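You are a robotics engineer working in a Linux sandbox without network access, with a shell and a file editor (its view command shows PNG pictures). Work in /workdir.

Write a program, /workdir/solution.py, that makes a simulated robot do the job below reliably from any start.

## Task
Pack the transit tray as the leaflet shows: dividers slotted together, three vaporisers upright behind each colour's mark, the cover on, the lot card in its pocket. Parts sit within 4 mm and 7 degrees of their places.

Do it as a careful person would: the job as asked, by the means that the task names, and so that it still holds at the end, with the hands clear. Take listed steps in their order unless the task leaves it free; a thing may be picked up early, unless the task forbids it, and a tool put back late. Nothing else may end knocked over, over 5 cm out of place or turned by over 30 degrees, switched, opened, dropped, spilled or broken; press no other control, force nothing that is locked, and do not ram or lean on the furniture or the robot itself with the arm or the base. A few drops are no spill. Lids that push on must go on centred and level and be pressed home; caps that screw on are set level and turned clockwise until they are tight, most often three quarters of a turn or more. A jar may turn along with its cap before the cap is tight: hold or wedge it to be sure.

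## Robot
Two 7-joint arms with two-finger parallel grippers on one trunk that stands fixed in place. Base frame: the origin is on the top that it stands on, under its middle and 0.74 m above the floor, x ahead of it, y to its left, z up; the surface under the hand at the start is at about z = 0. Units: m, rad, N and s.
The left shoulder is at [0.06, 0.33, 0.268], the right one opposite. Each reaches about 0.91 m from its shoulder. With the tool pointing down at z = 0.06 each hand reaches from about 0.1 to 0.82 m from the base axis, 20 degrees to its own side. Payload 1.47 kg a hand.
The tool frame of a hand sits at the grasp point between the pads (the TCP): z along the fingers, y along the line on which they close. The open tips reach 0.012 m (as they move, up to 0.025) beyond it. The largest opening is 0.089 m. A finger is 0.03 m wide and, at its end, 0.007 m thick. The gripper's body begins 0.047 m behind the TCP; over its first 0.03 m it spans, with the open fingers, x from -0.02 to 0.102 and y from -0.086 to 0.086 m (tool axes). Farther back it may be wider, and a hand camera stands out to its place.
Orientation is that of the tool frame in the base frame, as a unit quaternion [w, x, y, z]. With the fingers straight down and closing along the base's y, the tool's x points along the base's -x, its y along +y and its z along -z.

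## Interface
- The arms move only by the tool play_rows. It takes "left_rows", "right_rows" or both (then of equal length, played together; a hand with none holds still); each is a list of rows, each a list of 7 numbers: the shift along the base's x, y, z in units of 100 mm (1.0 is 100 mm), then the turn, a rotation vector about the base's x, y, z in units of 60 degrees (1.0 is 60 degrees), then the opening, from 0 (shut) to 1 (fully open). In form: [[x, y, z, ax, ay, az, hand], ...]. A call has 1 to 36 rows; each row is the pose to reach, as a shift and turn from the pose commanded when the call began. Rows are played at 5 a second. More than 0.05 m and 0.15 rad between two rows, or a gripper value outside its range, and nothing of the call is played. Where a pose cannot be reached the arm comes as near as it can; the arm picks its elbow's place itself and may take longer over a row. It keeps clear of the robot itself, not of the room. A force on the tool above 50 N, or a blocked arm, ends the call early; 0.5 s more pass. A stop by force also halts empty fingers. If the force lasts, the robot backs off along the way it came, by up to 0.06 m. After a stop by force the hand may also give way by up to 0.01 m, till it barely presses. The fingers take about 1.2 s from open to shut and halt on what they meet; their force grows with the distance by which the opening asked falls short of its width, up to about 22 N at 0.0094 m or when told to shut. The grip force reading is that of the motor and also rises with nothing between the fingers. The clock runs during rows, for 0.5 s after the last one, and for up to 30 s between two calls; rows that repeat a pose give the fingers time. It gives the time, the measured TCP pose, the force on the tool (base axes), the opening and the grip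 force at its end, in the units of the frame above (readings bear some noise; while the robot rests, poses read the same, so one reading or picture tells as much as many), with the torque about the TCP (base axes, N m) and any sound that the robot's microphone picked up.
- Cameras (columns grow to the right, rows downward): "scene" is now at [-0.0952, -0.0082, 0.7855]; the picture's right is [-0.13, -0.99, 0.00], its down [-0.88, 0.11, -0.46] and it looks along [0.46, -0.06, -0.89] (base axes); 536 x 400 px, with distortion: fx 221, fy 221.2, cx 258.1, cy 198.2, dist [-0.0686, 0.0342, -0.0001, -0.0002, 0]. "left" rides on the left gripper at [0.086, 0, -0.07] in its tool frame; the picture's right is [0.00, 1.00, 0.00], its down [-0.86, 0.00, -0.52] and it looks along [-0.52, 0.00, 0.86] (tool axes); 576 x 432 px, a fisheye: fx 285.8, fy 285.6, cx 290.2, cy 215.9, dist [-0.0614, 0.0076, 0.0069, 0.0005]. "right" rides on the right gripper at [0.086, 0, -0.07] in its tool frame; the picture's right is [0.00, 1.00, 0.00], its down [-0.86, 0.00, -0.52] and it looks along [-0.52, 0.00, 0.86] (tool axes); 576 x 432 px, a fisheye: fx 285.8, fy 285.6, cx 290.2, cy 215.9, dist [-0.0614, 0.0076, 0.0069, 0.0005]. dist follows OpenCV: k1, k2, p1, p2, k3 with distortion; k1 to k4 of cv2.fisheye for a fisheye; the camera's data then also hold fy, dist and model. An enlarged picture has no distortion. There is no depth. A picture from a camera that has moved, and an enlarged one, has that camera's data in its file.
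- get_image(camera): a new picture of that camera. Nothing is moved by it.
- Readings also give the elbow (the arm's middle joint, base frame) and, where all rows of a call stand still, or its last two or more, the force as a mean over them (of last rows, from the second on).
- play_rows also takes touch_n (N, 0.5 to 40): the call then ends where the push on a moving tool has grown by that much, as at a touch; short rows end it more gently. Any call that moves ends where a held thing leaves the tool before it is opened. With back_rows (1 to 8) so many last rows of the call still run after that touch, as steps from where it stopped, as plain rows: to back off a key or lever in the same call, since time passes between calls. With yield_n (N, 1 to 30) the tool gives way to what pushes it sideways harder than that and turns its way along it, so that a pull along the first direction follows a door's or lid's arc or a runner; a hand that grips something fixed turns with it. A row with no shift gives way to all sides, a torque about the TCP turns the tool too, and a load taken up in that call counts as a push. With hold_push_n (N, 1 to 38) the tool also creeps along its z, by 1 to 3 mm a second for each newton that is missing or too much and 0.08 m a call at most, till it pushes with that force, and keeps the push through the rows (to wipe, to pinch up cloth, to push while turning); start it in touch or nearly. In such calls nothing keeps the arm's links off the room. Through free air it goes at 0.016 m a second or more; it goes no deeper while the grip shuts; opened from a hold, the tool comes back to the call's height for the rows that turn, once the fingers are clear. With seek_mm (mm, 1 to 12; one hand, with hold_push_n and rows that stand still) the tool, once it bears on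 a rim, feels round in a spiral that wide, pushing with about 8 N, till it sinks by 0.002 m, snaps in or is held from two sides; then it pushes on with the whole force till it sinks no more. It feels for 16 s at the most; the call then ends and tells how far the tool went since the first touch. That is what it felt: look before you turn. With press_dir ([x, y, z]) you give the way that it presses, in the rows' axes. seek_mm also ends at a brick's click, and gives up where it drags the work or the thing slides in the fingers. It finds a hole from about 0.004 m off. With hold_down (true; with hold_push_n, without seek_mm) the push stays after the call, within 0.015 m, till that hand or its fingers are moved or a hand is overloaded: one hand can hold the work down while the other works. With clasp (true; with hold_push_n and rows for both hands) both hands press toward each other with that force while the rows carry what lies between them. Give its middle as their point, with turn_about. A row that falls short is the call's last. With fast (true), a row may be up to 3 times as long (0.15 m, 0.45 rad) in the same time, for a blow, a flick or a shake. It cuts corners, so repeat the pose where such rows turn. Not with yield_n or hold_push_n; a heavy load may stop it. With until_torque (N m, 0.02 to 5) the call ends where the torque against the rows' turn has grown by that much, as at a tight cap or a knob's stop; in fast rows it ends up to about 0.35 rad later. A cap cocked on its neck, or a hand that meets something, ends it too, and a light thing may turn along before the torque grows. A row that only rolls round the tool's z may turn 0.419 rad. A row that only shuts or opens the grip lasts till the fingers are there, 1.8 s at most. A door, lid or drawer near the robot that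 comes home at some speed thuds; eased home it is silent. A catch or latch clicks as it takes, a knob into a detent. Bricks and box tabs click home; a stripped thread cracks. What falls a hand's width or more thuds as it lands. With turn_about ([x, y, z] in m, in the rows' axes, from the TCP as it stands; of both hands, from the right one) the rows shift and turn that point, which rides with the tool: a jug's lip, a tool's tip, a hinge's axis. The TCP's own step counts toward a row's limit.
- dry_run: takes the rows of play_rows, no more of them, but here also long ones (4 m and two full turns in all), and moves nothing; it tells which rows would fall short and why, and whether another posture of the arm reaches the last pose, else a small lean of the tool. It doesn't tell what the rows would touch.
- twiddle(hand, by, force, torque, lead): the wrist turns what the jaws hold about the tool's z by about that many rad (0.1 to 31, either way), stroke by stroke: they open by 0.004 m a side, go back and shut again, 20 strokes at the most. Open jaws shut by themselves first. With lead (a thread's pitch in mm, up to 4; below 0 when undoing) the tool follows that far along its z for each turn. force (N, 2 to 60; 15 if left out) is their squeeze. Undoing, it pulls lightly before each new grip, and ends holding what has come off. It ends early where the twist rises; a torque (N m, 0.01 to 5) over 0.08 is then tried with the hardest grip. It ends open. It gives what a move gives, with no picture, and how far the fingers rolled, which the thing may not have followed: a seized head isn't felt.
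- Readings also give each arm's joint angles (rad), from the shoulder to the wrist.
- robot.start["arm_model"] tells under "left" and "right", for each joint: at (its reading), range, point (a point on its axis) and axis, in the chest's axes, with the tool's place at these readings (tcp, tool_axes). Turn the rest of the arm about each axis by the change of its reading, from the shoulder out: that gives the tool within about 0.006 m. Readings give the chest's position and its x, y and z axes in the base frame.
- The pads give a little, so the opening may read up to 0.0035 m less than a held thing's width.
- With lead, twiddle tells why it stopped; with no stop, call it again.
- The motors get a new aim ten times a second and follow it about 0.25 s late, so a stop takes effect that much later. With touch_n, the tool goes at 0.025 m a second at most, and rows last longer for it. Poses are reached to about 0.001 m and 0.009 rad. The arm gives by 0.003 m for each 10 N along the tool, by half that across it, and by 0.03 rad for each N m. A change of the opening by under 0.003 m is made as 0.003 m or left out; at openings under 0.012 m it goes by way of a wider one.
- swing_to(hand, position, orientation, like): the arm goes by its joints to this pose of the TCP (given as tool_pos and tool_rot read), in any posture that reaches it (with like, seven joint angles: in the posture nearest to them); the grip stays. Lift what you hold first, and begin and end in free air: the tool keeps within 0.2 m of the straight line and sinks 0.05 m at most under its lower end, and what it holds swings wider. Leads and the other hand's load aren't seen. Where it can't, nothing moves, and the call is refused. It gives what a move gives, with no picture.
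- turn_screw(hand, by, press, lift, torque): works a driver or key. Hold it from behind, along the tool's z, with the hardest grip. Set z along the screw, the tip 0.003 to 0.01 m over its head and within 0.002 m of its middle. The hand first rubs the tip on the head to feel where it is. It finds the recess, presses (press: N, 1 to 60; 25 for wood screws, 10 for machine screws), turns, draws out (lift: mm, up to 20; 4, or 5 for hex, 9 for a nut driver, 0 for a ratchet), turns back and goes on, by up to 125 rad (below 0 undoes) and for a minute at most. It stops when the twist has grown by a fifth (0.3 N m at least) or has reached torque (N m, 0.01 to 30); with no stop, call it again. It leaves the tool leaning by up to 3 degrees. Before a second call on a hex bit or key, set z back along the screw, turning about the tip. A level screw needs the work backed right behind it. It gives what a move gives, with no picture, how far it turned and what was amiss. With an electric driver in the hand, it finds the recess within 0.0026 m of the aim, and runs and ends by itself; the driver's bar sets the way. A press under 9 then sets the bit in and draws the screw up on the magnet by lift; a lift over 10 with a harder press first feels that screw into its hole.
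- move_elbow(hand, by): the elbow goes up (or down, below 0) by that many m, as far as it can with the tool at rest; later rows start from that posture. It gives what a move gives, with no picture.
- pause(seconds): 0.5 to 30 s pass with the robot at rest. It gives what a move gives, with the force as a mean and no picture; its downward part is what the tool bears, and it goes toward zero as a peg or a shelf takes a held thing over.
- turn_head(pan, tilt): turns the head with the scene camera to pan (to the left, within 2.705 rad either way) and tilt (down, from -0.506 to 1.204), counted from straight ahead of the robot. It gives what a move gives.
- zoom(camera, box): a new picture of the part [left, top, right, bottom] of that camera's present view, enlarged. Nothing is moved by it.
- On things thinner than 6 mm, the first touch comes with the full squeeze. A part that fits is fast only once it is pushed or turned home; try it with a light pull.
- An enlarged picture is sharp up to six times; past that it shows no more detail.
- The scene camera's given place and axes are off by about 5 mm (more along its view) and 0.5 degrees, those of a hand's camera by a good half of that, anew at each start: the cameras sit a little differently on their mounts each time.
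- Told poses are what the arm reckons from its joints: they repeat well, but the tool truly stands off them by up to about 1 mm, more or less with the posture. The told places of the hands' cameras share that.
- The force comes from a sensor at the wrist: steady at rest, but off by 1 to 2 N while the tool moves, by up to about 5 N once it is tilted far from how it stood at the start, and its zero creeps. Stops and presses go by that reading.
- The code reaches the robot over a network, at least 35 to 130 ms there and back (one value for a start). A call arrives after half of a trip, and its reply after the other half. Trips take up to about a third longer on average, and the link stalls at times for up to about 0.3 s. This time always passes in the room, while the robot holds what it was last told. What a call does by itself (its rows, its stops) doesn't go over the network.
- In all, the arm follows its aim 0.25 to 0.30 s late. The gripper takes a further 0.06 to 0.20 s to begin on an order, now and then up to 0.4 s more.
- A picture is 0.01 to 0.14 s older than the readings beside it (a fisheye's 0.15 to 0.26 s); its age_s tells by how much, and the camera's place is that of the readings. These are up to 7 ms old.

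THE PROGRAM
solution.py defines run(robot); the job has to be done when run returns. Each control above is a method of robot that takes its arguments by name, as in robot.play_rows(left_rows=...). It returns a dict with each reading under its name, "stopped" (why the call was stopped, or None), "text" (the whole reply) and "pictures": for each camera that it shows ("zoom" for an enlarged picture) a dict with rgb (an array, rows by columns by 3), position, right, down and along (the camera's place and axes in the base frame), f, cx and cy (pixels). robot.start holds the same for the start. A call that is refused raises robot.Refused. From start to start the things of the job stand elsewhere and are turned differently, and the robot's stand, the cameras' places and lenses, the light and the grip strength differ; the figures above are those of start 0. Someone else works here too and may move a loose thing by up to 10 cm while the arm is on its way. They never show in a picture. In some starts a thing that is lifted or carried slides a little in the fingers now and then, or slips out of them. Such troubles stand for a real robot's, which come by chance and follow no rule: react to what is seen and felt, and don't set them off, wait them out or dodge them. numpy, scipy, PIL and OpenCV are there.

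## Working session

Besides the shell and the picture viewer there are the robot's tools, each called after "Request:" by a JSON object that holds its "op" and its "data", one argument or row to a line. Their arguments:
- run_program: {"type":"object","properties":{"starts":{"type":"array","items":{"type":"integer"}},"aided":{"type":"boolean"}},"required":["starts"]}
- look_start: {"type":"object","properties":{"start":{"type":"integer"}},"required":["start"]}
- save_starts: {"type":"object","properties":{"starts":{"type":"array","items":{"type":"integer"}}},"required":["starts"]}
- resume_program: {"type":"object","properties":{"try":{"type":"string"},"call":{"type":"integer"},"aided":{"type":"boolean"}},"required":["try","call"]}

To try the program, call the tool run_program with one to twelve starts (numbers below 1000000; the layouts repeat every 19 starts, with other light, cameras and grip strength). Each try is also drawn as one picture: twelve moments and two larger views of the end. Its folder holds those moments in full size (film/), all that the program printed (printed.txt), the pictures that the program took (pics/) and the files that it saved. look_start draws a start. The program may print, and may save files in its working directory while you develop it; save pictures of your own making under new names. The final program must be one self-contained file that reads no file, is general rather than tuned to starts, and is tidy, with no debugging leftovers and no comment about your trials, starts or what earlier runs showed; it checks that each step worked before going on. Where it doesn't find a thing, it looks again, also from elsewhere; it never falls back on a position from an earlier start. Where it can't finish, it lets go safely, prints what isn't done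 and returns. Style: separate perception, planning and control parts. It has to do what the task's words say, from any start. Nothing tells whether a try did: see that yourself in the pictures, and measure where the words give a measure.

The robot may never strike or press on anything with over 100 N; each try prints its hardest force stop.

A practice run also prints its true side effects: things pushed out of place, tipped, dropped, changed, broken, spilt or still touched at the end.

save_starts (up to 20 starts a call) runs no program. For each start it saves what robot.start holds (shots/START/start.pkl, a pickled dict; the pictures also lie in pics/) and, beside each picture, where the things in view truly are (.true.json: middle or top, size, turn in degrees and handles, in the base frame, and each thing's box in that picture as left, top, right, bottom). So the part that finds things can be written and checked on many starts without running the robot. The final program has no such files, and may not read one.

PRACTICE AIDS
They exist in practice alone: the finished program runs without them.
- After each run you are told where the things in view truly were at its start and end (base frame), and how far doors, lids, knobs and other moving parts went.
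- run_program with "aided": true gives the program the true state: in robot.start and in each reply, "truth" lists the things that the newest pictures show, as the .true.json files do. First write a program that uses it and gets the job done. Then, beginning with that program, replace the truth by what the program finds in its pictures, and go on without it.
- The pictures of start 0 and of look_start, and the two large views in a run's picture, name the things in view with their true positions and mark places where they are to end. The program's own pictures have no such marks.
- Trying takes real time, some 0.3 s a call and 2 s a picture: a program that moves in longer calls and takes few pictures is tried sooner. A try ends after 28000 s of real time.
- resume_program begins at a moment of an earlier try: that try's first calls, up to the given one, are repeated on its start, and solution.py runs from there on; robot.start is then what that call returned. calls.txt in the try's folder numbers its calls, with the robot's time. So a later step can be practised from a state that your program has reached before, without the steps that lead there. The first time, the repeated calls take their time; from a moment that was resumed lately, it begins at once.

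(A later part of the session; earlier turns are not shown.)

```bash
cd /workdir && cat src/f_job.py
```

```text
# =============================================================================
# Control: the job
# =============================================================================

SURVEY = {"right": ((400, -420), (270, -420), (250, -160), (400, -160)),
          "left": ((400, 60), (250, 60), (270, 280), (400, 280))}
SURVEY_Z = 340.0
ELSEWHERE = ((0, 0, 0.0), (0, 0, 0.0), (25, 45, 0.35), (-10, -45, -0.35))    # x, y and yaw of later surveys
PARKED = {"left": shift(260, 680, 360) @ POINT_DOWN, "right": shift(260, -680, 360) @ POINT_DOWN}
ATTEMPTS = 8                    # for each part
TOUCH = {LONG.name: 10.0, SHORT.name: 10.0, VAPORISER.name: 6.0, COVER.name: 10.0, CARD.name: 3.0}
SEATED = {LONG.name: 8.0, SHORT.name: 6.0, VAPORISER.name: 12.0, COVER.name: 9.0, CARD.name: 2.5}
PRESS = {LONG.name: 8.0, SHORT.name: 10.0, COVER.name: 25.0}
SEEN = {LONG.name: 0.42, SHORT.name: 0.55, VAPORISER.name: 0.6, COVER.name: 0.33, CARD.name: 0.6}
SLIDE, TOE = 1.4, 4.0
DITHER = ((0, 0), (0, 0), (0.8, 0.5), (-0.8, -0.5), (0.8, -0.8), (-0.8, 0.8))

Load = namedtuple("Load", "arm grasp rest")     # rest: the pose in which the part can be set down again


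class Packer:
    def __init__(self, robot):
        self.arms = {side: Arm(robot, side) for side in ("left", "right")}
        self.refused = robot.Refused
        self.scene = Scene()
        self.busy = None
        self.load = None

    def note(self, *words):
        pass

    # ---- Taking turns and looking round

    def use(self, side):
        """The arm of that side, with the other one out of its way."""
        for other in self.arms.values():
            if other.side != side and distance(other.aim, PARKED[other.side]) > 20:
                other.retreat(SURVEY_Z)
                if not other.travel(PARKED[other.side]):
                    raise Setback(f"the {other.side} arm can't get out of the way")
        self.busy = side
        return self.arms[side]

    def survey(self, attempt):
        """Looks over the bench with both hand cameras and lists what stands where."""
        views, (dx, dy, yaw) = [], ELSEWHERE[attempt % len(ELSEWHERE)]
        for side in sorted(SURVEY, key=lambda side: side != self.busy):
            arm, spots = self.use(side), SURVEY[side]
            arm.retreat(SURVEY_Z)
            arm.grip(FULL_OPENING)
            poses = [on_table(x + dx, y + dy, yaw, SURVEY_Z) @ POINT_DOWN for x, y in spots]
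            views += [arm.look() for pose in poses if arm.travel(pose)]
        plan, scene = Plan(views), self.scene
        scene.tray = find_tray(plan, scene.tray, bool(scene.packed(COVER)))
        rack, slots = find_plates(views, plan, len(scene.packed(LONG, SHORT)), scene.tray, scene.rack)
        if not scene.places:
            scene.furnish(rack)
        parts = [Part(RACK_ORDER[k], slot(rack, k), slot=k) for k in slots]
        cover = Part(COVER, spot_cover(plan)[1])
        if not scene.packed(COVER) and separation(cover.blocks(), [TRAY_BLOCK.at(scene.tray)]) > -10.0:
            parts.append(cover)
        for colour in COLOURS:
            missing = 3 - sum(place.colour == colour for place in scene.packed())
            fits = find_vaporisers(views, plan, colour, scene.tray, missing) if missing else []
            parts += [Part(VAPORISER, fit.pose, colour) for fit in fits]
        scene.loose = [part for part in parts if not scene.doubts(part.pose)]
        self.note("survey", views)
        for place in scene.lacking():
            self.seek(views, place)

    def look_round(self, arm, quarters, points):
        """Enlarged views of some points, one for each quarter turn that the arm can reach."""
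        arm.grip(FULL_OPENING)
        return [arm.look(points) for choices in quarters if any(arm.travel(pose) for pose in choices)]

    def seek(self, views, place):
        """Looks for the part of a place wherever it may have fallen, and measures it from close by."""
        scene, kind = self.scene, place.kind
        setting = scene.setting(kind, place.colour)
        guesses = spot_strays(views, kind, place.colour, setting, scene.tray)
        guesses.insert(0 if place.tried else len(guesses), scene.tray @ place.seat)
        for guess in sorted(guesses, key=scene.doubts)[:4]:
            centre = moved(guess, painted_points(kind).mean(0))
            spot = on_table(*centre[:2], np.pi / 4, max(0.0, centre[2] - 50.0))
            rounds = {arm: viewpoints(arm.plain, spot, setting.known, scene.boards) for arm in self.arms.values()}
            arm = max(rounds, key=lambda arm: (arm.calibrated, len(rounds[arm]), -abs(arm.plain.polar(spot)[0] - 450)))
            points = np.vstack([b.at(guess).lattice() for b in bulk(kind, 20.0)])
            close = self.look_round(self.use(arm.side), rounds[arm], points)
            fit = locate(close, kind, place.colour, guess, setting) if len(close) > 1 else Fit(guess, 0.0)
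            self.note("seek", close, kind, place.colour, guess, fit, setting)
            if fit.quality > 0.4:
                scene.loose.append(Part(kind, at_rest(kind, fit.pose), place.colour, stray=True))
                return
            scene.doubted.append(guess)

    def calibrate(self, arm, known=None):
        """Finds how a hand camera sits, from views of the tray; returns those views."""
        scene = self.scene
        clutter = scene.blocks(margin=2.0)
        views = self.look_round(arm, viewpoints(arm.plain, scene.tray, scene.blocks(), scene.boards),
                                TRAY_BLOCK.at(scene.tray).lattice())
        if len(views) < (3 if known is None else 1):
            return []
        poses = [fit_standing(view, TRAY, scene.tray, clutter, 16.0, lift=12.0).pose for view in views]
        mount, fit = fit_mount(views, poses, TRAY, clutter, known)
        self.note("calibrate", arm, mount, views, fit)
        if fit.quality < 0.45:
            return []
        scene.tray, arm.mount, arm.calibrated = fit.pose, mount, True
        for view in views:
            view.camera = view.tool @ mount
        return views

    def read_tray(self):
        """Calibrates both cameras on the empty tray and reads its colour marks."""
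        scene = self.scene
        first, second = sorted(self.arms, key=lambda s: abs(self.arms[s].plain.polar(scene.tray)[0] - 400))
        views = self.calibrate(self.use(first))
        views += self.calibrate(self.use(second), scene.tray if views else None)
        if not views:
            raise Setback("it was not seen clearly")
        facing = min(views, key=lambda view: moved(inverse(scene.tray), view.eye)[1])
        marks, clearness = read_marks(facing, scene.tray)
        self.note("marks", marks, clearness)
        if clearness < 0.3:
            raise Setback("the colour marks can't be read")
        scene.places = packing_list(marks)

    # ---- Picking up what stands

    def fees(self, pose):
        """What it costs to use each arm, in each of the postures that suit a pose."""
        fees = {}
        for side, arm in self.arms.items():
            fees[arm.plain] = 0.5 * (side != self.busy) + 6.0 * (not arm.calibrated)
            if arm.plain.polar(pose)[0] < 280.0:
                fees[arm.rolled_over] = fees[arm.plain] + 0.8
        return fees

    def options(self, parts, place):
        """The ways to take one of some standing parts to a place, the cheapest first."""
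        fees = self.fees(self.scene.tray @ place.seat)
        return sorted((route for part in parts for route in routes(fees, self.scene, part, place)),
                      key=lambda route: route.cost)

    def approach(self, parts, place):
        """Brings a hand over one of some parts, in a posture from which it can take it to its place."""
        scene = self.scene
        for route in self.options(parts, place)[:12]:
            arm, grasp = self.use(route.model.side), route.grasp
            way_out = [route.part.pose @ grasp.pose, lifted(route.part.pose, grasp)]
            if arm.travel(lookout(route.part, grasp), route.model) and arm.reaches(
                    way_out + way_down(scene.tray, route)):
                self.note("route", route)
                return arm, route
            self.note("refused", route)
        scene.doubted += [part.pose for part in parts]
        raise Setback("no arm can take it to its place" if parts else "it can't be found")

    def examine(self, arm, part):
        """Measures the pose of the part under the hand."""
        kind = part.kind
        view = arm.look(np.vstack([b.lattice() for b in part.blocks(12.0)]))
        swing = (0.4, 0.1) if kind is VAPORISER else (0.1, 0.025)
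        fit = fit_standing(view, kind.shape, part.pose, self.scene.blocks(but=part), 11.0, *swing)
        self.note("examine", view, part, fit)
        if fit.quality < 0.55 or kind is VAPORISER and (fit.quality < 0.65 or tint([view], fit.pose) != part.colour):
            self.scene.doubted.append(part.pose)
            raise Setback("it is not where it was")
        return fit.pose

    def pick(self, parts, place):
        """Grips one of some standing parts for a place and lifts it; returns its route."""
        for _ in range(3):
            arm, route = self.approach(parts, place)
            part, grasp, expected = route.part, route.grasp, route.part.pose
            if abs(arm.opening - approach_opening(grasp.width)) > 1.0:
                arm.grip(approach_opening(grasp.width))
            part.pose, parts = self.examine(arm, part), [part]
            if abs(wrap(heading(part.pose) - heading(expected))) < 0.25:
                break
        tool, kind = part.pose @ grasp.pose, part.kind
        depth = kind.height - kind.grip_z
        arm.move(shift(z=max(depth + 12.0, 125.0 - kind.grip_z)) @ tool)
        self.scene.doubted.append(part.pose)        # till the grip proves it right
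        if arm.lower(lambda z: shift(z=z) @ tool, arm.aim[2, 3] - tool[2, 3], 0.0, (depth,), 4.0) > 2.0:
            raise Setback("the fingers met something above it")
        arm.close_on(grasp.width)
        self.scene.doubted.pop()
        self.note("gripped", arm.width, arm.reading("grasp_force"), arm.reading("force"))
        self.scene.loose.remove(part)
        if part.slot is not None:
            self.scene.rack = part.pose @ inverse(slot(np.eye(4), part.slot))
        self.load = Load(arm, grasp, part.pose)
        arm.move(lifted(part.pose, grasp))
        return route

    # ---- Picking up what has fallen

    def first_in_reach(self, options, poses):
        """Brings a hand to the first of the poses(option) of an option whose others it can reach from there."""
        for option in options[:10]:
            arm, (above, *others) = self.use(option.model.side), poses(option)
            if arm.travel(above, option.model) and arm.reaches(others, True):
                return arm, option
        raise Setback("no arm can get at it where it lies")

    def set_aside(self, part, place):
        """Moves a standing vaporiser to a spare place on the bench."""
        route = self.pick([part], place)
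        arm, grasp, _ = self.load
        part.pose = self.scene.tray @ route.release
        self.load = Load(arm, grasp, part.pose)
        self.put_back()
        part.pose = self.examine(arm, part)
        self.scene.loose.append(part)

    def push_clear(self, options):
        """Pushes a fallen part away from the things that leave the fingers no room."""
        arm, push = self.first_in_reach(options, lambda push: way_in(push.tool) + [shift(*push.way) @ push.tool])
        self.note("push", push.model.side, push.cost, push.tool[:3, 3], push.tool[:3, 2], push.way)
        arm.grip(0.0)
        arm.move(way_in(push.tool)[1], True, 8.0)
        if arm.lower(lambda z: push.tool @ shift(z=-z), 45.0, 0.0, (16.0, 8.0, 0.0), 2.5) < 3.0:
            start = shift(z=0.5 * bool(arm.reply["stopped"])) @ arm.aim
            arm.follow([shift(*push.way * t) @ start for t in np.linspace(0.0, 1.0, 30)], 5.0)
        self.note("pushed", arm.pose[:3, 3], bool(arm.reply["stopped"]), arm.reading("force"))
        arm.move(shift(*-0.04 * push.way) @ arm.aim, True)
        arm.move(arm.aim @ shift(z=-45.0), True)

    def take_up(self, part, options):
        """Grips a fallen part in the first of some ways that is in reach, and lifts it."""
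        arm, lift = self.first_in_reach(options, lambda lift: way_in(lift.tool))
        grasp, (above, poised, tool) = lift.grasp, way_in(lift.tool)
        self.note("lift", lift, tool)
        self.scene.fumbled.append(tool)
        arm.grip(lift.gape + SLACK)
        arm.move(poised, True, 8.0)
        arm.take(tool, grasp.width, lift.gape - grasp.width)
        self.note("gripped", arm.width, arm.reading("grasp_force"), arm.reading("force"))
        self.scene.loose.remove(part)
        self.load = Load(arm, grasp, part.pose)
        if arm.lower(lambda z: shift(z=-z) @ tool, 0.0, -40.0, (), 12.0) > -35.0:
            raise Setback("it does not come free")
        arm.rise(above[2, 3] + 30.0)
        arm.retreat(PASS_Z)

    def present(self, giver, taker, part, ends):
        """Holds the part out and brings the other hand up to it; returns their exchange."""
        held = self.load.grasp
        for exchange in exchanges(giver.plain, taker.plain, part.kind, held, ends)[:6]:
            tool = exchange.pose @ exchange.grasp.pose
            self.use(giver.side)
            self.note("exchange", exchange, held)
            if giver.swing(exchange.pose @ held.pose, giver.plain):
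                if taker.swing(tool @ shift(z=-150.0), taker.plain) and taker.reaches([tool], True):
                    return exchange
            if giver.width < held.width - 1.5:
                raise Setback("it has slipped from the fingers")
        raise Setback("the hands can't meet")

    def pass_on(self, part, ends):
        """Lets the other hand measure the held part and take it, if it sits as was thought."""
        giver, held, rest = self.load
        taker, = (arm for arm in self.arms.values() if arm is not giver)
        _, pose, grasp = self.present(giver, taker, part, ends)
        back, in_the_way, views = taker.aim, hand_at(giver.pose, held.width), []
        taker.grip(FULL_OPENING)
        for spot in sidelong(pose @ grasp.pose):
            if clearance(spot, FULL_OPENING, in_the_way) > 10.0 and taker.reaches([spot], True):
                taker.move(spot, True)
                views.append(taker.look(np.vstack([b.at(pose).lattice() for b in bulk(part.kind, 12.0)])))
                views[-1].hand += in_the_way
        fit = locate(views, part.kind, part.colour, pose, Setting([], []), True) if len(views) > 1 else Fit(pose, 0.0)
        self.note("seek", views, part.kind, part.colour, pose, fit, Setting([], []))
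        if fit.quality < 0.45:
            taker.move(back, True)
            raise Setback("it does not sit in the fingers as it should")
        held = held._replace(pose=inverse(fit.pose) @ giver.pose)
        self.load = Load(giver, held, rest @ self.load.grasp.pose @ inverse(held.pose))
        tool = fit.pose @ grasp.pose
        if np.linalg.norm(rotation_between(pose, fit.pose)) > 0.35 or not side_by_side(held, grasp):
            taker.move(back, True)
            return
        taker.grip(grasp.width + SLACK)
        taker.move(tool @ shift(z=-45.0), True)
        taker.take(tool, grasp.width)
        self.note("gripped", taker.width, taker.reading("force"), giver.reading("force"))
        giver.grip(held.width + SLACK)
        self.load = Load(taker, grasp, set_down(taker.plain, part, grasp))
        giver.move(giver.aim @ shift(z=-90.0), True)

    def rescue(self, part, options, ends):
        """Takes up a fallen part and passes it on till a hand holds it by its top; returns its route."""
        self.take_up(part, options)
        for _ in range(5):
            arm, grasp, _ = self.load
            for route in ready(arm.side, grasp, ends):
                above, *others = way_down(self.scene.tray, route)
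                if route.cost < ends[0].cost + 2 * PASS_COST and self.use(arm.side).travel(
                        above, route.model) and arm.reaches(others):
                    return route
            self.pass_on(part, ends)
        raise Setback("no hand gets hold of its top")

    def ends(self, part, place):
        """The ways to put a part in when a hand holds it by its top, the cheapest first."""
        fees = self.fees(self.scene.tray @ place.seat)
        ends = [end for grasp in grasps(part.kind)[:2] for end in endings(fees, self.scene, part, place, grasp)]
        if not ends:
            raise Setback("no arm can take it to its place")
        return sorted(ends, key=lambda end: end.cost)

    def recover(self, part, place, urgent):
        """Gets hold of a fallen part, making room round it if it can't wait; returns its route, or None."""
        scene = self.scene
        ends, fees = self.ends(part, place), self.fees(part.pose)
        grips = lifts(fees, scene, part, ends)
        self.note("stray", place, len(grips), cheapest(grips))
        if cheapest(grips) > EASY:
            if not urgent:
                return None
            blocker = hindrance(fees, scene, part, ends)
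            spare = blocker and spare_place(scene, blocker, part)
            if spare and self.options([blocker], spare):
                self.note("aside", blocker.pose[:3, 3], (scene.tray @ spare.seat)[:3, 3])
                self.set_aside(blocker, spare)
                return self.recover(part, place, urgent)
            shoves = pushes(fees, scene, part, ends)
            if cheapest(shoves) < cheapest(grips):
                self.push_clear(shoves)
                raise Setback("it lay too close to other things to be gripped")
        return self.rescue(part, grips, ends)

    def fetch(self):
        """Gets hold of a part that is due, a fallen one if there is room round it; returns place and route."""
        scene = self.scene
        ready_place = next((place for place in scene.due() if self.options(scene.candidates(place), place)), None)
        for place, part in itertools.product(scene.due(), scene.loose):
            route = part.stray and place.takes(part) and self.recover(part, place, not ready_place)
            if route:
                return place, route
        place = ready_place or scene.due()[0]
        return place, self.pick(scene.candidates(place), place)

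    # ---- Putting in

    def sight(self, arm, kind, hold, bumped=False):
        """Measures, in one picture, the held part and the tray under it; returns the hold."""
        scene = self.scene
        held = [b.at(arm.pose @ hold) for b in bulk(kind)]
        view = arm.look(np.vstack([b.lattice() for b in held + [TRAY_BLOCK.at(scene.tray)]]), 300)
        part = fit_held(view, kind, hold, bumped)
        shape, clutter = scene.landmarks(kind, view.tool @ part.pose)
        tray = fit_standing(view, shape, scene.tray, clutter, 4.0, 0.03, 0.015)
        if tray.quality < 0.6 and kind is not COVER:
            wider = fit_standing(view, shape, scene.tray, clutter, 14.0)
            tray = wider if wider.quality > tray.quality + 0.04 else tray
        self.note("sight", view, kind, hold, part, tray, clutter, shape)
        if part.quality < 0.3:
            raise Setback("it does not sit in the fingers as it should")
        if tray.quality < (0.3 if kind is COVER else 0.4):
            raise Setback("the tray is not where it was")
        if kind is not COVER or distance(tray.pose, scene.tray) > 2.5:
            scene.tray = tray.pose
        return part.pose

    def lead_in(self, arm, place, goal, hold):
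        """Leads a divider into its grooves, one end first; returns its height over the goal, or None."""
        kind, level = place.kind, GROOVE_TOP - place.release[2, 3]
        tilt = SLANT[kind.name]

        def tool(slide, share, z):
            return goal @ slanted(kind, level, slide, tilt * share, TOE - z) @ inverse(hold)

        touchdown = RIM - GROOVE_TOP + TOE
        start = place.guides[0] - level + TOE + 5.0
        arm.move(tool(-SLIDE, 1.0, start))
        z = arm.lower(lambda z: tool(-SLIDE, 1.0, z), start, 0.0, (start - 5.0, touchdown, 1.0), 8.0)
        self.note("toe", bool(arm.reply["stopped"]), arm, goal, hold)
        if z > TOE - 1.0:
            return None
        z = z + 1.0 if arm.reply["stopped"] else 0.0
        arm.follow([tool(slide, 1.0, z) for slide in np.linspace(-SLIDE, SLIDE, 4)])
        self.note("slid", False, arm, goal, hold)
        stopped = arm.follow([tool(SLIDE + 0.4 * t, 1.0 - t, z) for t in np.linspace(0.1, 1.0, 10)], 9.0)
        self.note("heel", bool(stopped), arm, goal, hold)
        return None if stopped else level - TOE + z

    def insert(self, place, route):
        """Lowers the held part into its place, and tries anew where it catches."""
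        arm, scene, kind = self.load.arm, self.scene, place.kind
        divider = kind in (LONG, SHORT)
        arm.move(lifted(scene.tray @ route.release, route.grasp))
        place.tried = True
        hold = self.sight(arm, kind, inverse(route.grasp.pose))
        height = CARRY_Z - route.release[2, 3]
        poised = height if kind is VAPORISER else place.guides[0] + 12.0
        overshoot = 0.0 if kind in (SHORT, CARD) else 2.5
        for attempt, (dx, dy) in enumerate(DITHER):
            def line(z):
                return scene.tray @ route.release @ shift(dx, dy, z) @ inverse(hold)

            arm.move(line(height))
            if attempt or divider:
                if height > poised and arm.lower(line, height, poised, (), TOUCH[kind.name]) > poised + 2:
                    raise Setback("something is in its way")
                height, hold = poised, self.sight(arm, kind, hold, attempt > 0)
                arm.move(line(height))
            if divider:
                height = self.lead_in(arm, place, line(0.0) @ hold, hold)
                dx += SLIDE
            if height is not None:
                left = arm.lower(line, height, -overshoot, place.guides[divider:] + (0.0,), TOUCH[kind.name])
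                self.note("lowered", bool(arm.reply["stopped"]), arm, line(0.0) @ hold, hold)
                if left < SEATED[kind.name]:
                    return
                if left > place.guides[0] + 7.0:
                    raise Setback("something is in its way")
            height = poised
            arm.rise(line(height)[2, 3])
        raise Setback("it does not go in")

    def let_go(self, way):
        """Opens the fingers a little and draws them off the part in a direction."""
        (arm, grasp, _), self.load = self.load, None
        arm.grip(grasp.width + 6.0)
        arm.move(shift(*way * max(50.0, CLEAR_Z - arm.aim[2, 3])) @ arm.aim, True)

    def put_back(self):
        """Sets the held part down where it was taken from, or else where the hand is."""
        arm, grasp, rest = self.load
        tool = rest @ grasp.pose
        self.use(arm.side).travel(shift(z=CARRY_Z) @ tool, arm.model)
        below = shift(z=tool[2, 3] - arm.aim[2, 3]) @ arm.aim
        arm.lower(lambda z: shift(z=z) @ below, arm.aim[2, 3] - tool[2, 3], -2.0, (14.0, 0.0), 4.0)
        self.let_go(-below[:3, 2])

    def press(self, arm, pose, force):
        """Presses down with shut fingers, whose tips should come to rest at a pose."""
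        tool = pose @ shift(z=FINGERTIP) @ POINT_DOWN
        arm.grip(0.0)
        arm.move(shift(z=arm.aim[2, 3] - tool[2, 3]) @ tool)
        start = arm.aim[2, 3] - tool[2, 3]
        left = arm.lower(lambda z: shift(z=z) @ tool, start, -1.5 - 0.3 * force, (12.0, 6.0, 0.0, -6.0), force)
        self.note("pressed", bool(arm.reply["stopped"]), left, arm.reading("force"))
        arm.rise(tool[2, 3] + start)
        return left

    def right_card(self, arm):
        """Tips the leaning card upright with the side of the shut fingers and presses it home."""
        def fingers(edge, z):
            return self.scene.tray @ shift(edge + 16.0, 0, z + FINGERTIP) @ POINT_DOWN

        top = FLOOR + CARD.height
        arm.grip(0.0)
        if not arm.travel(fingers(POCKET_X + 22.0, 135.0), arm.model):
            raise Setback("the card is out of reach")
        self.note("card", arm.look(block((90, 125), 40, (0, 70)).at(self.scene.tray).lattice()), [])
        arm.lower(lambda z: fingers(POCKET_X + 22.0, z), 135.0, top + 3.0, (), 4.0)
        arm.follow([fingers(edge, top + 3.0) for edge in np.linspace(POCKET_X + 21, POCKET_X + 2.5, 14)], 4.0)
        self.note("tipped", bool(arm.reply["stopped"]), arm.reading("force"))
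        arm.rise(top + 25.0 + FINGERTIP)
        self.press(arm, self.scene.tray @ shift(POCKET_X + 12.0, 0, top), 5.0)
        arm.rise(CLEAR_Z)

    def press_home(self, arm, place):
        top = self.scene.tray @ place.seat @ shift(z=place.kind.height)
        if abs(wrap(heading(top) - heading(arm.aim))) > np.pi / 2:
            top = top @ turn(z=np.pi)
        if self.press(arm, top, PRESS[place.kind.name]) > 3.5:
            raise Setback("it does not sit right down")

    def seen_in_place(self, arm, place):
        scene = self.scene
        seat = scene.tray @ place.seat
        view = arm.look(np.vstack([b.at(seat).lattice() for b in bulk(place.kind, 10.0)]))
        clutter = scene.blocks(but=place, margin=1.0) + [b.at(scene.tray) for b in TRAY.solids]
        fit = fit_standing(view, place.kind.shape, seat, clutter, 4.0, 0.03, 0.03)
        self.note("confirm", view, place, fit, clutter)
        return fit.quality > SEEN[place.kind.name]

    def finish(self, arm, place):
        """Brings home a part that has been let go, and checks by a picture that it is there."""
        for _ in range(3 if place.kind is CARD else 1):
            if place.kind is CARD:
                self.right_card(arm)
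            elif place.kind is not VAPORISER:
                self.press_home(arm, place)
            if self.seen_in_place(arm, place):
                return
        raise Setback("it is not seen in its place")

    def adopt(self, part, place):
        """Presses home a part that has been found in its place."""
        if place.kind.name in PRESS:
            arm, _ = self.first_in_reach(self.ends(part, place), lambda end: way_down(self.scene.tray, end))
            self.press_home(arm, place)
        self.scene.loose.remove(part)

    def transfer(self):
        """Fills the next place."""
        scene = self.scene
        self.note("start", scene.due()[0])
        for place, part in itertools.product(scene.due(), scene.loose):
            if place.holds(scene.tray, part):
                self.adopt(part, place)
                break
        else:
            place, route = self.fetch()
            arm = self.load.arm
            self.insert(place, route)
            self.let_go((scene.tray @ route.release)[:3, 2])
            self.finish(arm, place)
        place.filled = True
        scene.doubted, scene.fumbled = [], []

    # ---- The job, step by step

    def free_hands(self):
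        """Puts back what is held and lifts the hands over the things."""
        if self.load and self.load.arm.width > self.load.grasp.width - 1.0:
            self.put_back()
        self.load = None
        for arm in self.arms.values():
            arm.retreat(SURVEY_Z)

    def persist(self, what, step, surveyed=True):
        """Carries out a step; after a setback it looks the bench over and tries again."""
        for attempt in range(ATTEMPTS):
            try:
                if not surveyed:
                    self.free_hands()
                    self.survey(attempt)
                step()
                return True
            except (Setback, self.refused) as setback:
                print(f"{what}: {setback}")
                self.note("SETBACK", str(setback))
                surveyed = False
        return False

    def fill(self):
        while self.scene.unfilled() and self.persist(self.scene.due()[0], self.transfer):
            pass

    def work(self):
        if self.persist("tray", self.read_tray, surveyed=False):
            self.fill()
        try:
            self.free_hands()
        except (Setback, self.refused) as setback:
            print(setback)
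        if self.scene.unfilled() or not self.scene.places:
            print("not done:", ", ".join(map(str, self.scene.unfilled())) or "nothing is packed")


def run(robot):
    Packer(robot).work()
```

```bash
cd /workdir && cat src/d_plan.py
```

```text
# =============================================================================
# Planning: what is where, and what is to go where
# =============================================================================

CARD_LEAN = np.radians(14.0)    # keeps the hand off the cover while the card goes in


@dataclass(eq=False)
class Part:
    """A part that still stands outside the tray."""
    kind: Kind
    pose: np.ndarray
    colour: str = ""
    slot: int = None            # in the rack
    stray: bool = False         # it has fallen, or stands anyhow

    def blocks(self, margin=0.0):
        return [b.at(self.pose) for b in bulk(self.kind, margin)]


@dataclass(eq=False)
class Place:
    """A part's place in the frame of the tray.

    The part is let go at the pose release. On its way there it meets a guide
    at each of the heights above that pose that guides lists.
    """
    kind: Kind
    seat: np.ndarray
    release: np.ndarray
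    guides: tuple
    colour: str = ""
    tried: bool = False         # a part has been brought to it
    filled: bool = False

    def __str__(self):
        return f"{self.colour} {self.kind.name}".strip()

    def takes(self, part):
        return part.kind is self.kind and part.colour == self.colour

    def holds(self, tray, part):
        """Whether a part sits here already."""
        seats = [tray @ self.seat @ turn(z=yaw) for yaw in ways_round(self.kind)]
        return self.takes(part) and any(
            distance(seat, part.pose) < 3.0 and np.linalg.norm(rotation_between(seat, part.pose)) < 0.09
            for seat in seats)


def ways_round(kind):
    """All parts but the card fit either way round."""
    return (0.0,) if kind is CARD else (0.0, np.pi)


def packing_list(marks):
    """All places, in the order of the leaflet."""
    crest = FLOOR + LONG.height
    places = []
    for side in (1, -1):
        seat = shift(0, side * PITCH_Y / 2, FLOOR)
        places.append(Place(LONG, seat, seat, (RIM - FLOOR,)))
    for k in (0, -1, 1):
        seat = on_table(k * PITCH_X, 0, np.pi / 2, FLOOR)
        short_by = SHORT.height - SHORT.grip_z + 2.0    # the fingers don't fit between the long ones
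        places.append(Place(SHORT, seat, seat @ shift(z=short_by),
                            (crest - FLOOR - short_by, RIM - FLOOR - short_by, 23.0 - short_by)))
    for k, colour in enumerate(marks):
        for row in (0, 1, -1):
            seat = shift((k - 1.5) * PITCH_X, row * PITCH_Y, FLOOR)
            places.append(Place(VAPORISER, seat, seat, (crest - FLOOR, RIM - FLOOR), colour))
    seat = shift(z=LEDGE)
    places.append(Place(COVER, seat, seat, (RIM - LEDGE,)))
    upright = turn(z=np.pi / 2)
    places.append(Place(CARD, shift(POCKET_X, 0, FLOOR) @ upright,
                        shift(POCKET_X - 0.7, 0, 16.0) @ turn(y=CARD_LEAN) @ upright, (POCKET_TOP - 16.0,)))
    return places


class Scene:
    """The tray, its places and the parts that are still outside it."""

    def __init__(self):
        self.tray = self.rack = None
        self.boards = []
        self.places = []
        self.loose = []
        self.doubted = []       # poses at which a closer look did not bear a part out
        self.fumbled = []       # poses of the tool at which a grasp went wrong

    def furnish(self, rack):
        """Notes the rack, and the boards that stand behind it."""
        self.rack, self.boards = rack, [b.at(shift(*moved(rack, (0, RACK_END, 0)))) for b in BOARDS]

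    def doubts(self, pose):
        return sum(distance(pose, other) < 12.0 for other in self.doubted)

    def candidates(self, place):
        """The standing parts that may go to a place next; the rack is emptied from its front."""
        parts = [part for part in self.loose if place.takes(part) and not part.stray]
        return parts if place.kind is VAPORISER else parts[:1]

    def standing(self):
        return [part for part in self.loose if part.kind is VAPORISER and not part.stray]

    def unfilled(self):
        return [place for place in self.places if not place.filled]

    def due(self):
        """The next place of each colour in the present step of the leaflet."""
        step = [place for place in self.unfilled() if place.kind is self.unfilled()[0].kind]
        return [place for k, place in enumerate(step) if not any(map(place.takes, step[:k]))]

    def lacking(self):
        """The open places for which no part is known."""
        places = self.unfilled()
        return [place for k, place in enumerate(places)
                if sum(map(place.takes, places[k:])) > sum(map(place.takes, self.loose))]

    def packed(self, *kinds):
        return [place for place in self.places if place.filled and (place.kind in kinds or not kinds)]

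    def landmarks(self, kind, pose):
        """The shape by which to find the tray under a held part, and the blocks that hide some of it."""
        if kind is COVER:
            return LOAD, [bulk(COVER, 1.0)[1].at(pose)]
        held = [b.at(pose) for b in bulk(kind, 0.7)]
        if kind is CARD:
            return COVERED, held
        dividers = [(place.kind, place.seat) for place in self.packed(LONG, SHORT)]
        return tray_shape(dividers), self.blocks(margin=1.5) + held

    def parts(self, but=None):
        """All parts but one, whether loose or packed; the card's pocket is left to the tray."""
        packed = [Part(place.kind, self.tray @ place.seat, place.colour)
                  for place in self.packed(LONG, SHORT, VAPORISER) if place is not but]
        return [part for part in self.loose if part is not but] + packed

    def blocks(self, but=None, margin=0.0):
        return [b for part in self.parts(but) for b in part.blocks(margin)]

    def fixtures(self):
        """Blocks for the tray, the cover on it, the rack and the boards."""
        cover = [b.at(place.seat) for place in self.packed(COVER) for b in bulk(COVER)]
        return [b.at(self.tray) for b in TRAY.solids + cover] + [b.at(self.rack) for b in RACK_BLOCKS] + self.boards

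    def setting(self, kind, colour):
        """What is known to stand round a part that is sought."""
        alike = [part for part in self.parts() if passes_for(paint(part.kind, part.colour), paint(kind, colour))]
        return Setting(self.blocks(margin=1.5) + self.fixtures() + pillar_blocks(),
                       [b for part in alike for b in part.blocks(3.0)] + self.boards + pillar_blocks(25.0))


# =============================================================================
# Planning: the arms' reach, grasps and paths
# =============================================================================

CARRY_Z = 135.0         # of a carried part's underside
CLEAR_Z = 140.0 + FINGERTIP     # of the TCP when the fingers pass over everything
TRAVEL_Z = 300.0        # of the TCP when the arm swings
SLANT = {LONG.name: 0.07, SHORT.name: 0.11}     # at which a divider enters its grooves
PILLARS = ((60.0, 330.0, 50.0), (60.0, -330.0, 50.0), (0.0, 0.0, 45.0))     # x, y, radius

Grasp = namedtuple("Grasp", "cost width pose")      # the tool's pose in the part's frame
Route = namedtuple("Route", "cost model part grasp release")    # released in the tray's frame


class ArmModel:
    """The kinematics of one arm with its forearm at a given roll.

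    Rolled over, the wrist stands beyond the hand, which spares the elbow close to the arm's base.
    """

    def __init__(self, start, side, forearm=0.0):
        model = start["arm_model"][side]
        chest = shift(*1000 * np.array(start["chest position"]))
        chest[:3, :3] = np.transpose(start["chest axes"])
        tool = shift(*1000 * np.array(model["tcp"]))
        tool[:3, :3] = Rotation.from_matrix(np.transpose(model["tool_axes"])).as_matrix()
        self.side, self.forearm, self.tool = side, forearm, chest @ tool
        self.rest, self.limits = np.array(model["at"]), np.array(model["range"])
        self.points = moved(chest, 1000 * np.array(model["point"]))
        self.axes = np.array(model["axis"]) @ chest[:3, :3].T
        self.base = self.points[0, :2]

    def forward(self, angles):
        """The tool's pose and the Jacobian."""
        chain, axes, points = np.eye(4), [], []
        for axis, point, angle in zip(self.axes, self.points, angles - self.rest):
            axes.append(chain[:3, :3] @ axis)
            points.append(moved(chain, point))
            chain = chain @ shift(*point) @ turn(*axis * angle) @ shift(*-point)
        pose = chain @ self.tool
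        return pose, np.vstack([np.cross(axes, pose[:3, 3] - points).T, np.transpose(axes)])

    def polar(self, pose):
        """The distance and the bearing of a pose from the arm's base."""
        x, y = pose[:2, 3] - self.base
        return np.hypot(x, y), np.arctan2(y, x)

    def roll(self, pose):
        """The hand's heading against the outward direction; the wrist ends near half a turn."""
        return wrap(heading(pose) - self.polar(pose)[1] + self.forearm * self.axes[0, 2])

    def posture(self, pose):
        """Joint angles for a pose, or None."""
        weights = np.array([1, 1, 1, 300, 300, 300]) / 1000
        angles = np.array([0.8, -0.5, -0.6, 2.4, self.forearm, -1.1, 0.0] if self.forearm else
                          [0.0, -0.3, 0.0, 2.2, 0.0, 1.3, 0.0])
        angles[0] += self.polar(pose)[1] * self.axes[0, 2]
        free = [0, 1, 2, 3, 5, 6] if self.forearm else [0, 1, 3, 4, 5, 6]
        angles[6] = rotation_between(self.forward(angles)[0], pose)[2] * self.forward(angles)[1][5, 6]
        for _ in range(40):
            reached, jacobian = self.forward(angles)
            error = weights * np.r_[pose[:3, 3] - reached[:3, 3], rotation_between(reached, pose)]
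            if np.linalg.norm(error) < 1e-4:
                angles[6] = wrap(angles[6])
                return angles
            slopes = weights[:, None] * jacobian[:, free]
            change = slopes.T @ np.linalg.solve(slopes @ slopes.T + 1e-4 * np.eye(6), error)
            angles[free] += change * min(1.0, 0.4 / abs(change).max())
        return None

    def strain(self, pose):
        """A cost that grows as a pose nears the ends of the arm's reach."""
        angles = self.posture(pose)
        if angles is None:
            return np.inf
        room = np.minimum(angles - self.limits[:, 0], self.limits[:, 1] - angles)
        folded = self.limits[3, 1] - angles[3]
        if min(room[[1, 4, 5, 6]]) < 0.06 or folded < -0.03:
            return np.inf
        span = pose[:2, 3] - self.base
        post = np.linalg.norm(self.base + span * np.clip(-self.base @ span / (span @ span), 0, 1))
        other_arm = np.linalg.norm(moved(pose, [(0, 0, 0), (60, 0, -70)])[:, :2] - self.base * (1, -1), axis=1)
        return (4 * ramp(post, 140.0, 95.0) + 6 * ramp(other_arm.min(), 235.0, 195.0)
                + 3 * ramp(abs(angles[5]), 0.4, 0.1)
                + 2 * ramp(room[5], 0.3, 0.06) + 3 * ramp(folded, 0.2, -0.03) + 3 * ramp(angles[3], 1.3, 0.6)
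                + ramp(room[6], 0.7, 0.0) * (1 + 3 * ramp(folded, 0.15, -0.1) + 4 * bool(self.forearm)))

    def overhead(self, pose, z):
        """A pose that the arm can take at a height over another, or as nearly over it as it can."""
        beyond = max(0.0, 1.0 - 380.0 / self.polar(pose)[0]) * bool(self.forearm)
        return shift(*beyond * (self.base - pose[:2, 3]), max(0.0, z - pose[2, 3])) @ pose

    def path(self, start, end, direct=False):
        """Poses from one to another that keep off the arm's base and, unless direct, the wrist's end stop."""
        (near, first), (far, last) = self.polar(start), self.polar(end)
        rolled = self.roll(end) - self.roll(start)
        if abs(wrap(heading(end) - heading(start))) < 0.3 and distance(start, end) < 60:
            rolled = wrap(rolled)
        yaw = 0.0 if direct else last - first + rolled
        lean = rotation_between(turn(z=yaw) @ start, end)
        keep_off = min(near, far, 260.0)
        nearest = np.linalg.norm(np.linspace(start[:2, 3], end[:2, 3], 30) - self.base, axis=1).min()
        stretch = np.clip(keep_off / nearest, 1.0, 6.0)
        count = int(max(stretch * distance(start, end) / 27, (abs(yaw) + np.linalg.norm(lean)) / 0.09)) + 2
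        poses = []
        for t in (1 - np.cos(np.pi * np.arange(1, count + 1) / count)) / 2:
            pose = turn(*lean * t) @ turn(z=yaw * t) @ start
            pose[:3, 3] = (1 - t) * start[:3, 3] + t * end[:3, 3]
            outward = pose[:2, 3] - self.base
            pose[:2, 3] = self.base + outward * max(1.0, keep_off / np.linalg.norm(outward))
            poses.append(pose)
        return poses


def pillar_blocks(margin=0.0):
    return [block(r + margin, r + margin, (0, 250 + 5 * margin)).at(shift(x, y)) for x, y, r in PILLARS]


def hand_at(pose, opening):
    return [b.at(pose) for b in hand_blocks(opening) + WRIST_BLOCKS]


def clearance(pose, opening, obstacles):
    """The least distance of the hand at a pose from some blocks and from the robot's pillars."""
    hand = hand_at(pose, opening)
    points = np.vstack([b.lattice(3) for b in hand])
    gaps = [(np.hypot(points[:, 0] - x, points[:, 1] - y) - radius).min() for x, y, radius in PILLARS]
    return min(gaps + [separation(hand, [b for b in obstacles if b.gap(pose[None, :3, 3])[0] < 240])])


def grasps(kind):
    """The ways to hold a part by its top."""
    ways = [(0.0, kind.width, 0.0, 0.0)]
    if kind is VAPORISER:
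        ways += [(2.5, 22.6, np.pi / 2, 0.0)]
        ways += [(cost + 4 * abs(pitch), width, yaw, pitch) for cost, width, yaw, _ in ways
                 for pitch in (-0.45, -0.25, 0.25, 0.45)]
    return [Grasp(cost, width, shift(z=kind.grip_z + 9 * abs(pitch)) @ turn(z=yaw + side) @ turn(y=pitch)
                  @ shift(z=FINGERTIP) @ POINT_DOWN)
            for cost, width, yaw, pitch in ways for side in (0.0, np.pi)]


def approach_opening(width):
    return width + (24.0 if width > 6 else 9.0)


def lookout(part, grasp):
    """The pose above a grasp from which the hand camera examines a part."""
    tool = part.pose @ grasp.pose
    if part.kind is VAPORISER:
        return shift(z=60.0) @ tool
    if part.kind is COVER:
        return shift(z=100.0) @ tool
    return shift(*-30.0 * part.pose[:3, 1]) @ shift(z=140.0 - part.kind.grip_z) @ tool


def lifted(part_pose, grasp):
    """The tool's pose when a part has been raised along its own axis to the carrying height."""
    return part_pose @ shift(z=CARRY_Z - part_pose[2, 3]) @ grasp.pose


def endings(fees, scene, part, place, grasp):
    """The ways to put in a part that is held so; fees tells what using each arm's model costs."""
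    for (model, fee), yaw in itertools.product(fees.items(), ways_round(place.kind)):
        release = place.release @ turn(z=yaw)
        tool = scene.tray @ release @ grasp.pose
        cost = fee + grasp.cost + 3 * ramp(clearance(tool, grasp.width, []), 15.0, -5.0)
        cost += max(model.strain(tool), model.strain(lifted(scene.tray @ release, grasp)))
        if np.isfinite(cost):
            yield Route(cost, model, part, grasp, release)


def near_leaflets(tool):
    """A cost that grows as the hand's camera nears the boards at the back of the bench."""
    return ramp(moved(tool, CAMERA_MOUNT[:3, 3])[0], 480.0, 620.0)


def routes(fees, scene, part, place):
    """The ways to take a standing part to its place."""
    obstacles = scene.blocks(but=part)
    found = []
    for grasp in grasps(part.kind):
        if found and grasp.cost > min(route.cost for route in found) + 3.0:
            continue
        tool = part.pose @ grasp.pose
        gap = clearance(tool, approach_opening(grasp.width), obstacles)
        if gap < 0.5:
            continue
        for route in endings(fees, scene, part, place, grasp):
            model = route.model
            cost = route.cost + near_leaflets(tool) + 2 * ramp(gap, 12.0, 0.0) * (part.kind is VAPORISER)
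            cost += 0.1 * abs(model.roll(scene.tray @ route.release @ grasp.pose) - model.roll(tool))
            cost += max(model.strain(tool), model.strain(lifted(part.pose, grasp)))
            if np.isfinite(cost):
                found.append(route._replace(cost=cost))
    return found


def slanted(kind, level, slide, tilt, depth):
    """A divider's pose against its place, when it is tilted about a level of its leading end."""
    return shift(slide + kind.half[0], 0, level) @ turn(y=tilt) @ shift(-kind.half[0], 0, -depth)


def way_down(tray, route):
    """The poses that the tool goes through as it puts a part in."""
    end, kind = tray @ route.release, route.part.kind
    slants = [end @ slanted(kind, 0.0, 0.0, SLANT[kind.name], -25.0)] if kind.name in SLANT else []
    return [lifted(end, route.grasp)] + [pose @ route.grasp.pose for pose in slants + [end]]


def descent(start, end, care):
    """Heights from start down to end, closely spaced round those where a touch is likely."""
    heights, z = [], start
    while z > end + 1e-6:
        slow = any(-3.0 < z - level <= 3.5 + 1e-6 for level in care)
        ahead = [level + 3.5 for level in care if level + 3.5 < z - 1e-6]
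        z = max(end, z - 1.2) if slow else max([end, z - 30.0] + ahead)
        heights += [z] * (2 if not slow and z in ahead else 1)
    return heights


def viewpoints(model, centre, obstacles, boards):
    """Poses from which a hand camera looks at a spot: some choices for each quarter turn round it."""
    quarters = []
    for quarter in range(4):
        choices = []
        for swing, out in itertools.product((0.0, -0.5, 0.5), (35.0, 0.0, -35.0)):
            yaw = (quarter - 1) * np.pi / 2 + swing
            pose = centre @ turn(z=yaw) @ shift(out, 0, (200.0, 250.0)[quarter % 2]) @ POINT_DOWN
            cost = model.strain(pose) + 5 * ramp(clearance(pose, FULL_OPENING, obstacles), 25.0, 0.0)
            if cost < 5 and separation(hand_at(pose, FULL_OPENING), boards) > 35.0:
                choices.append((cost + abs(swing) + abs(out - 35) / 70, pose))
        quarters.append([pose for _, pose in sorted(choices, key=lambda choice: choice[0])[:3]])
    return [choices for choices in quarters if choices]
```

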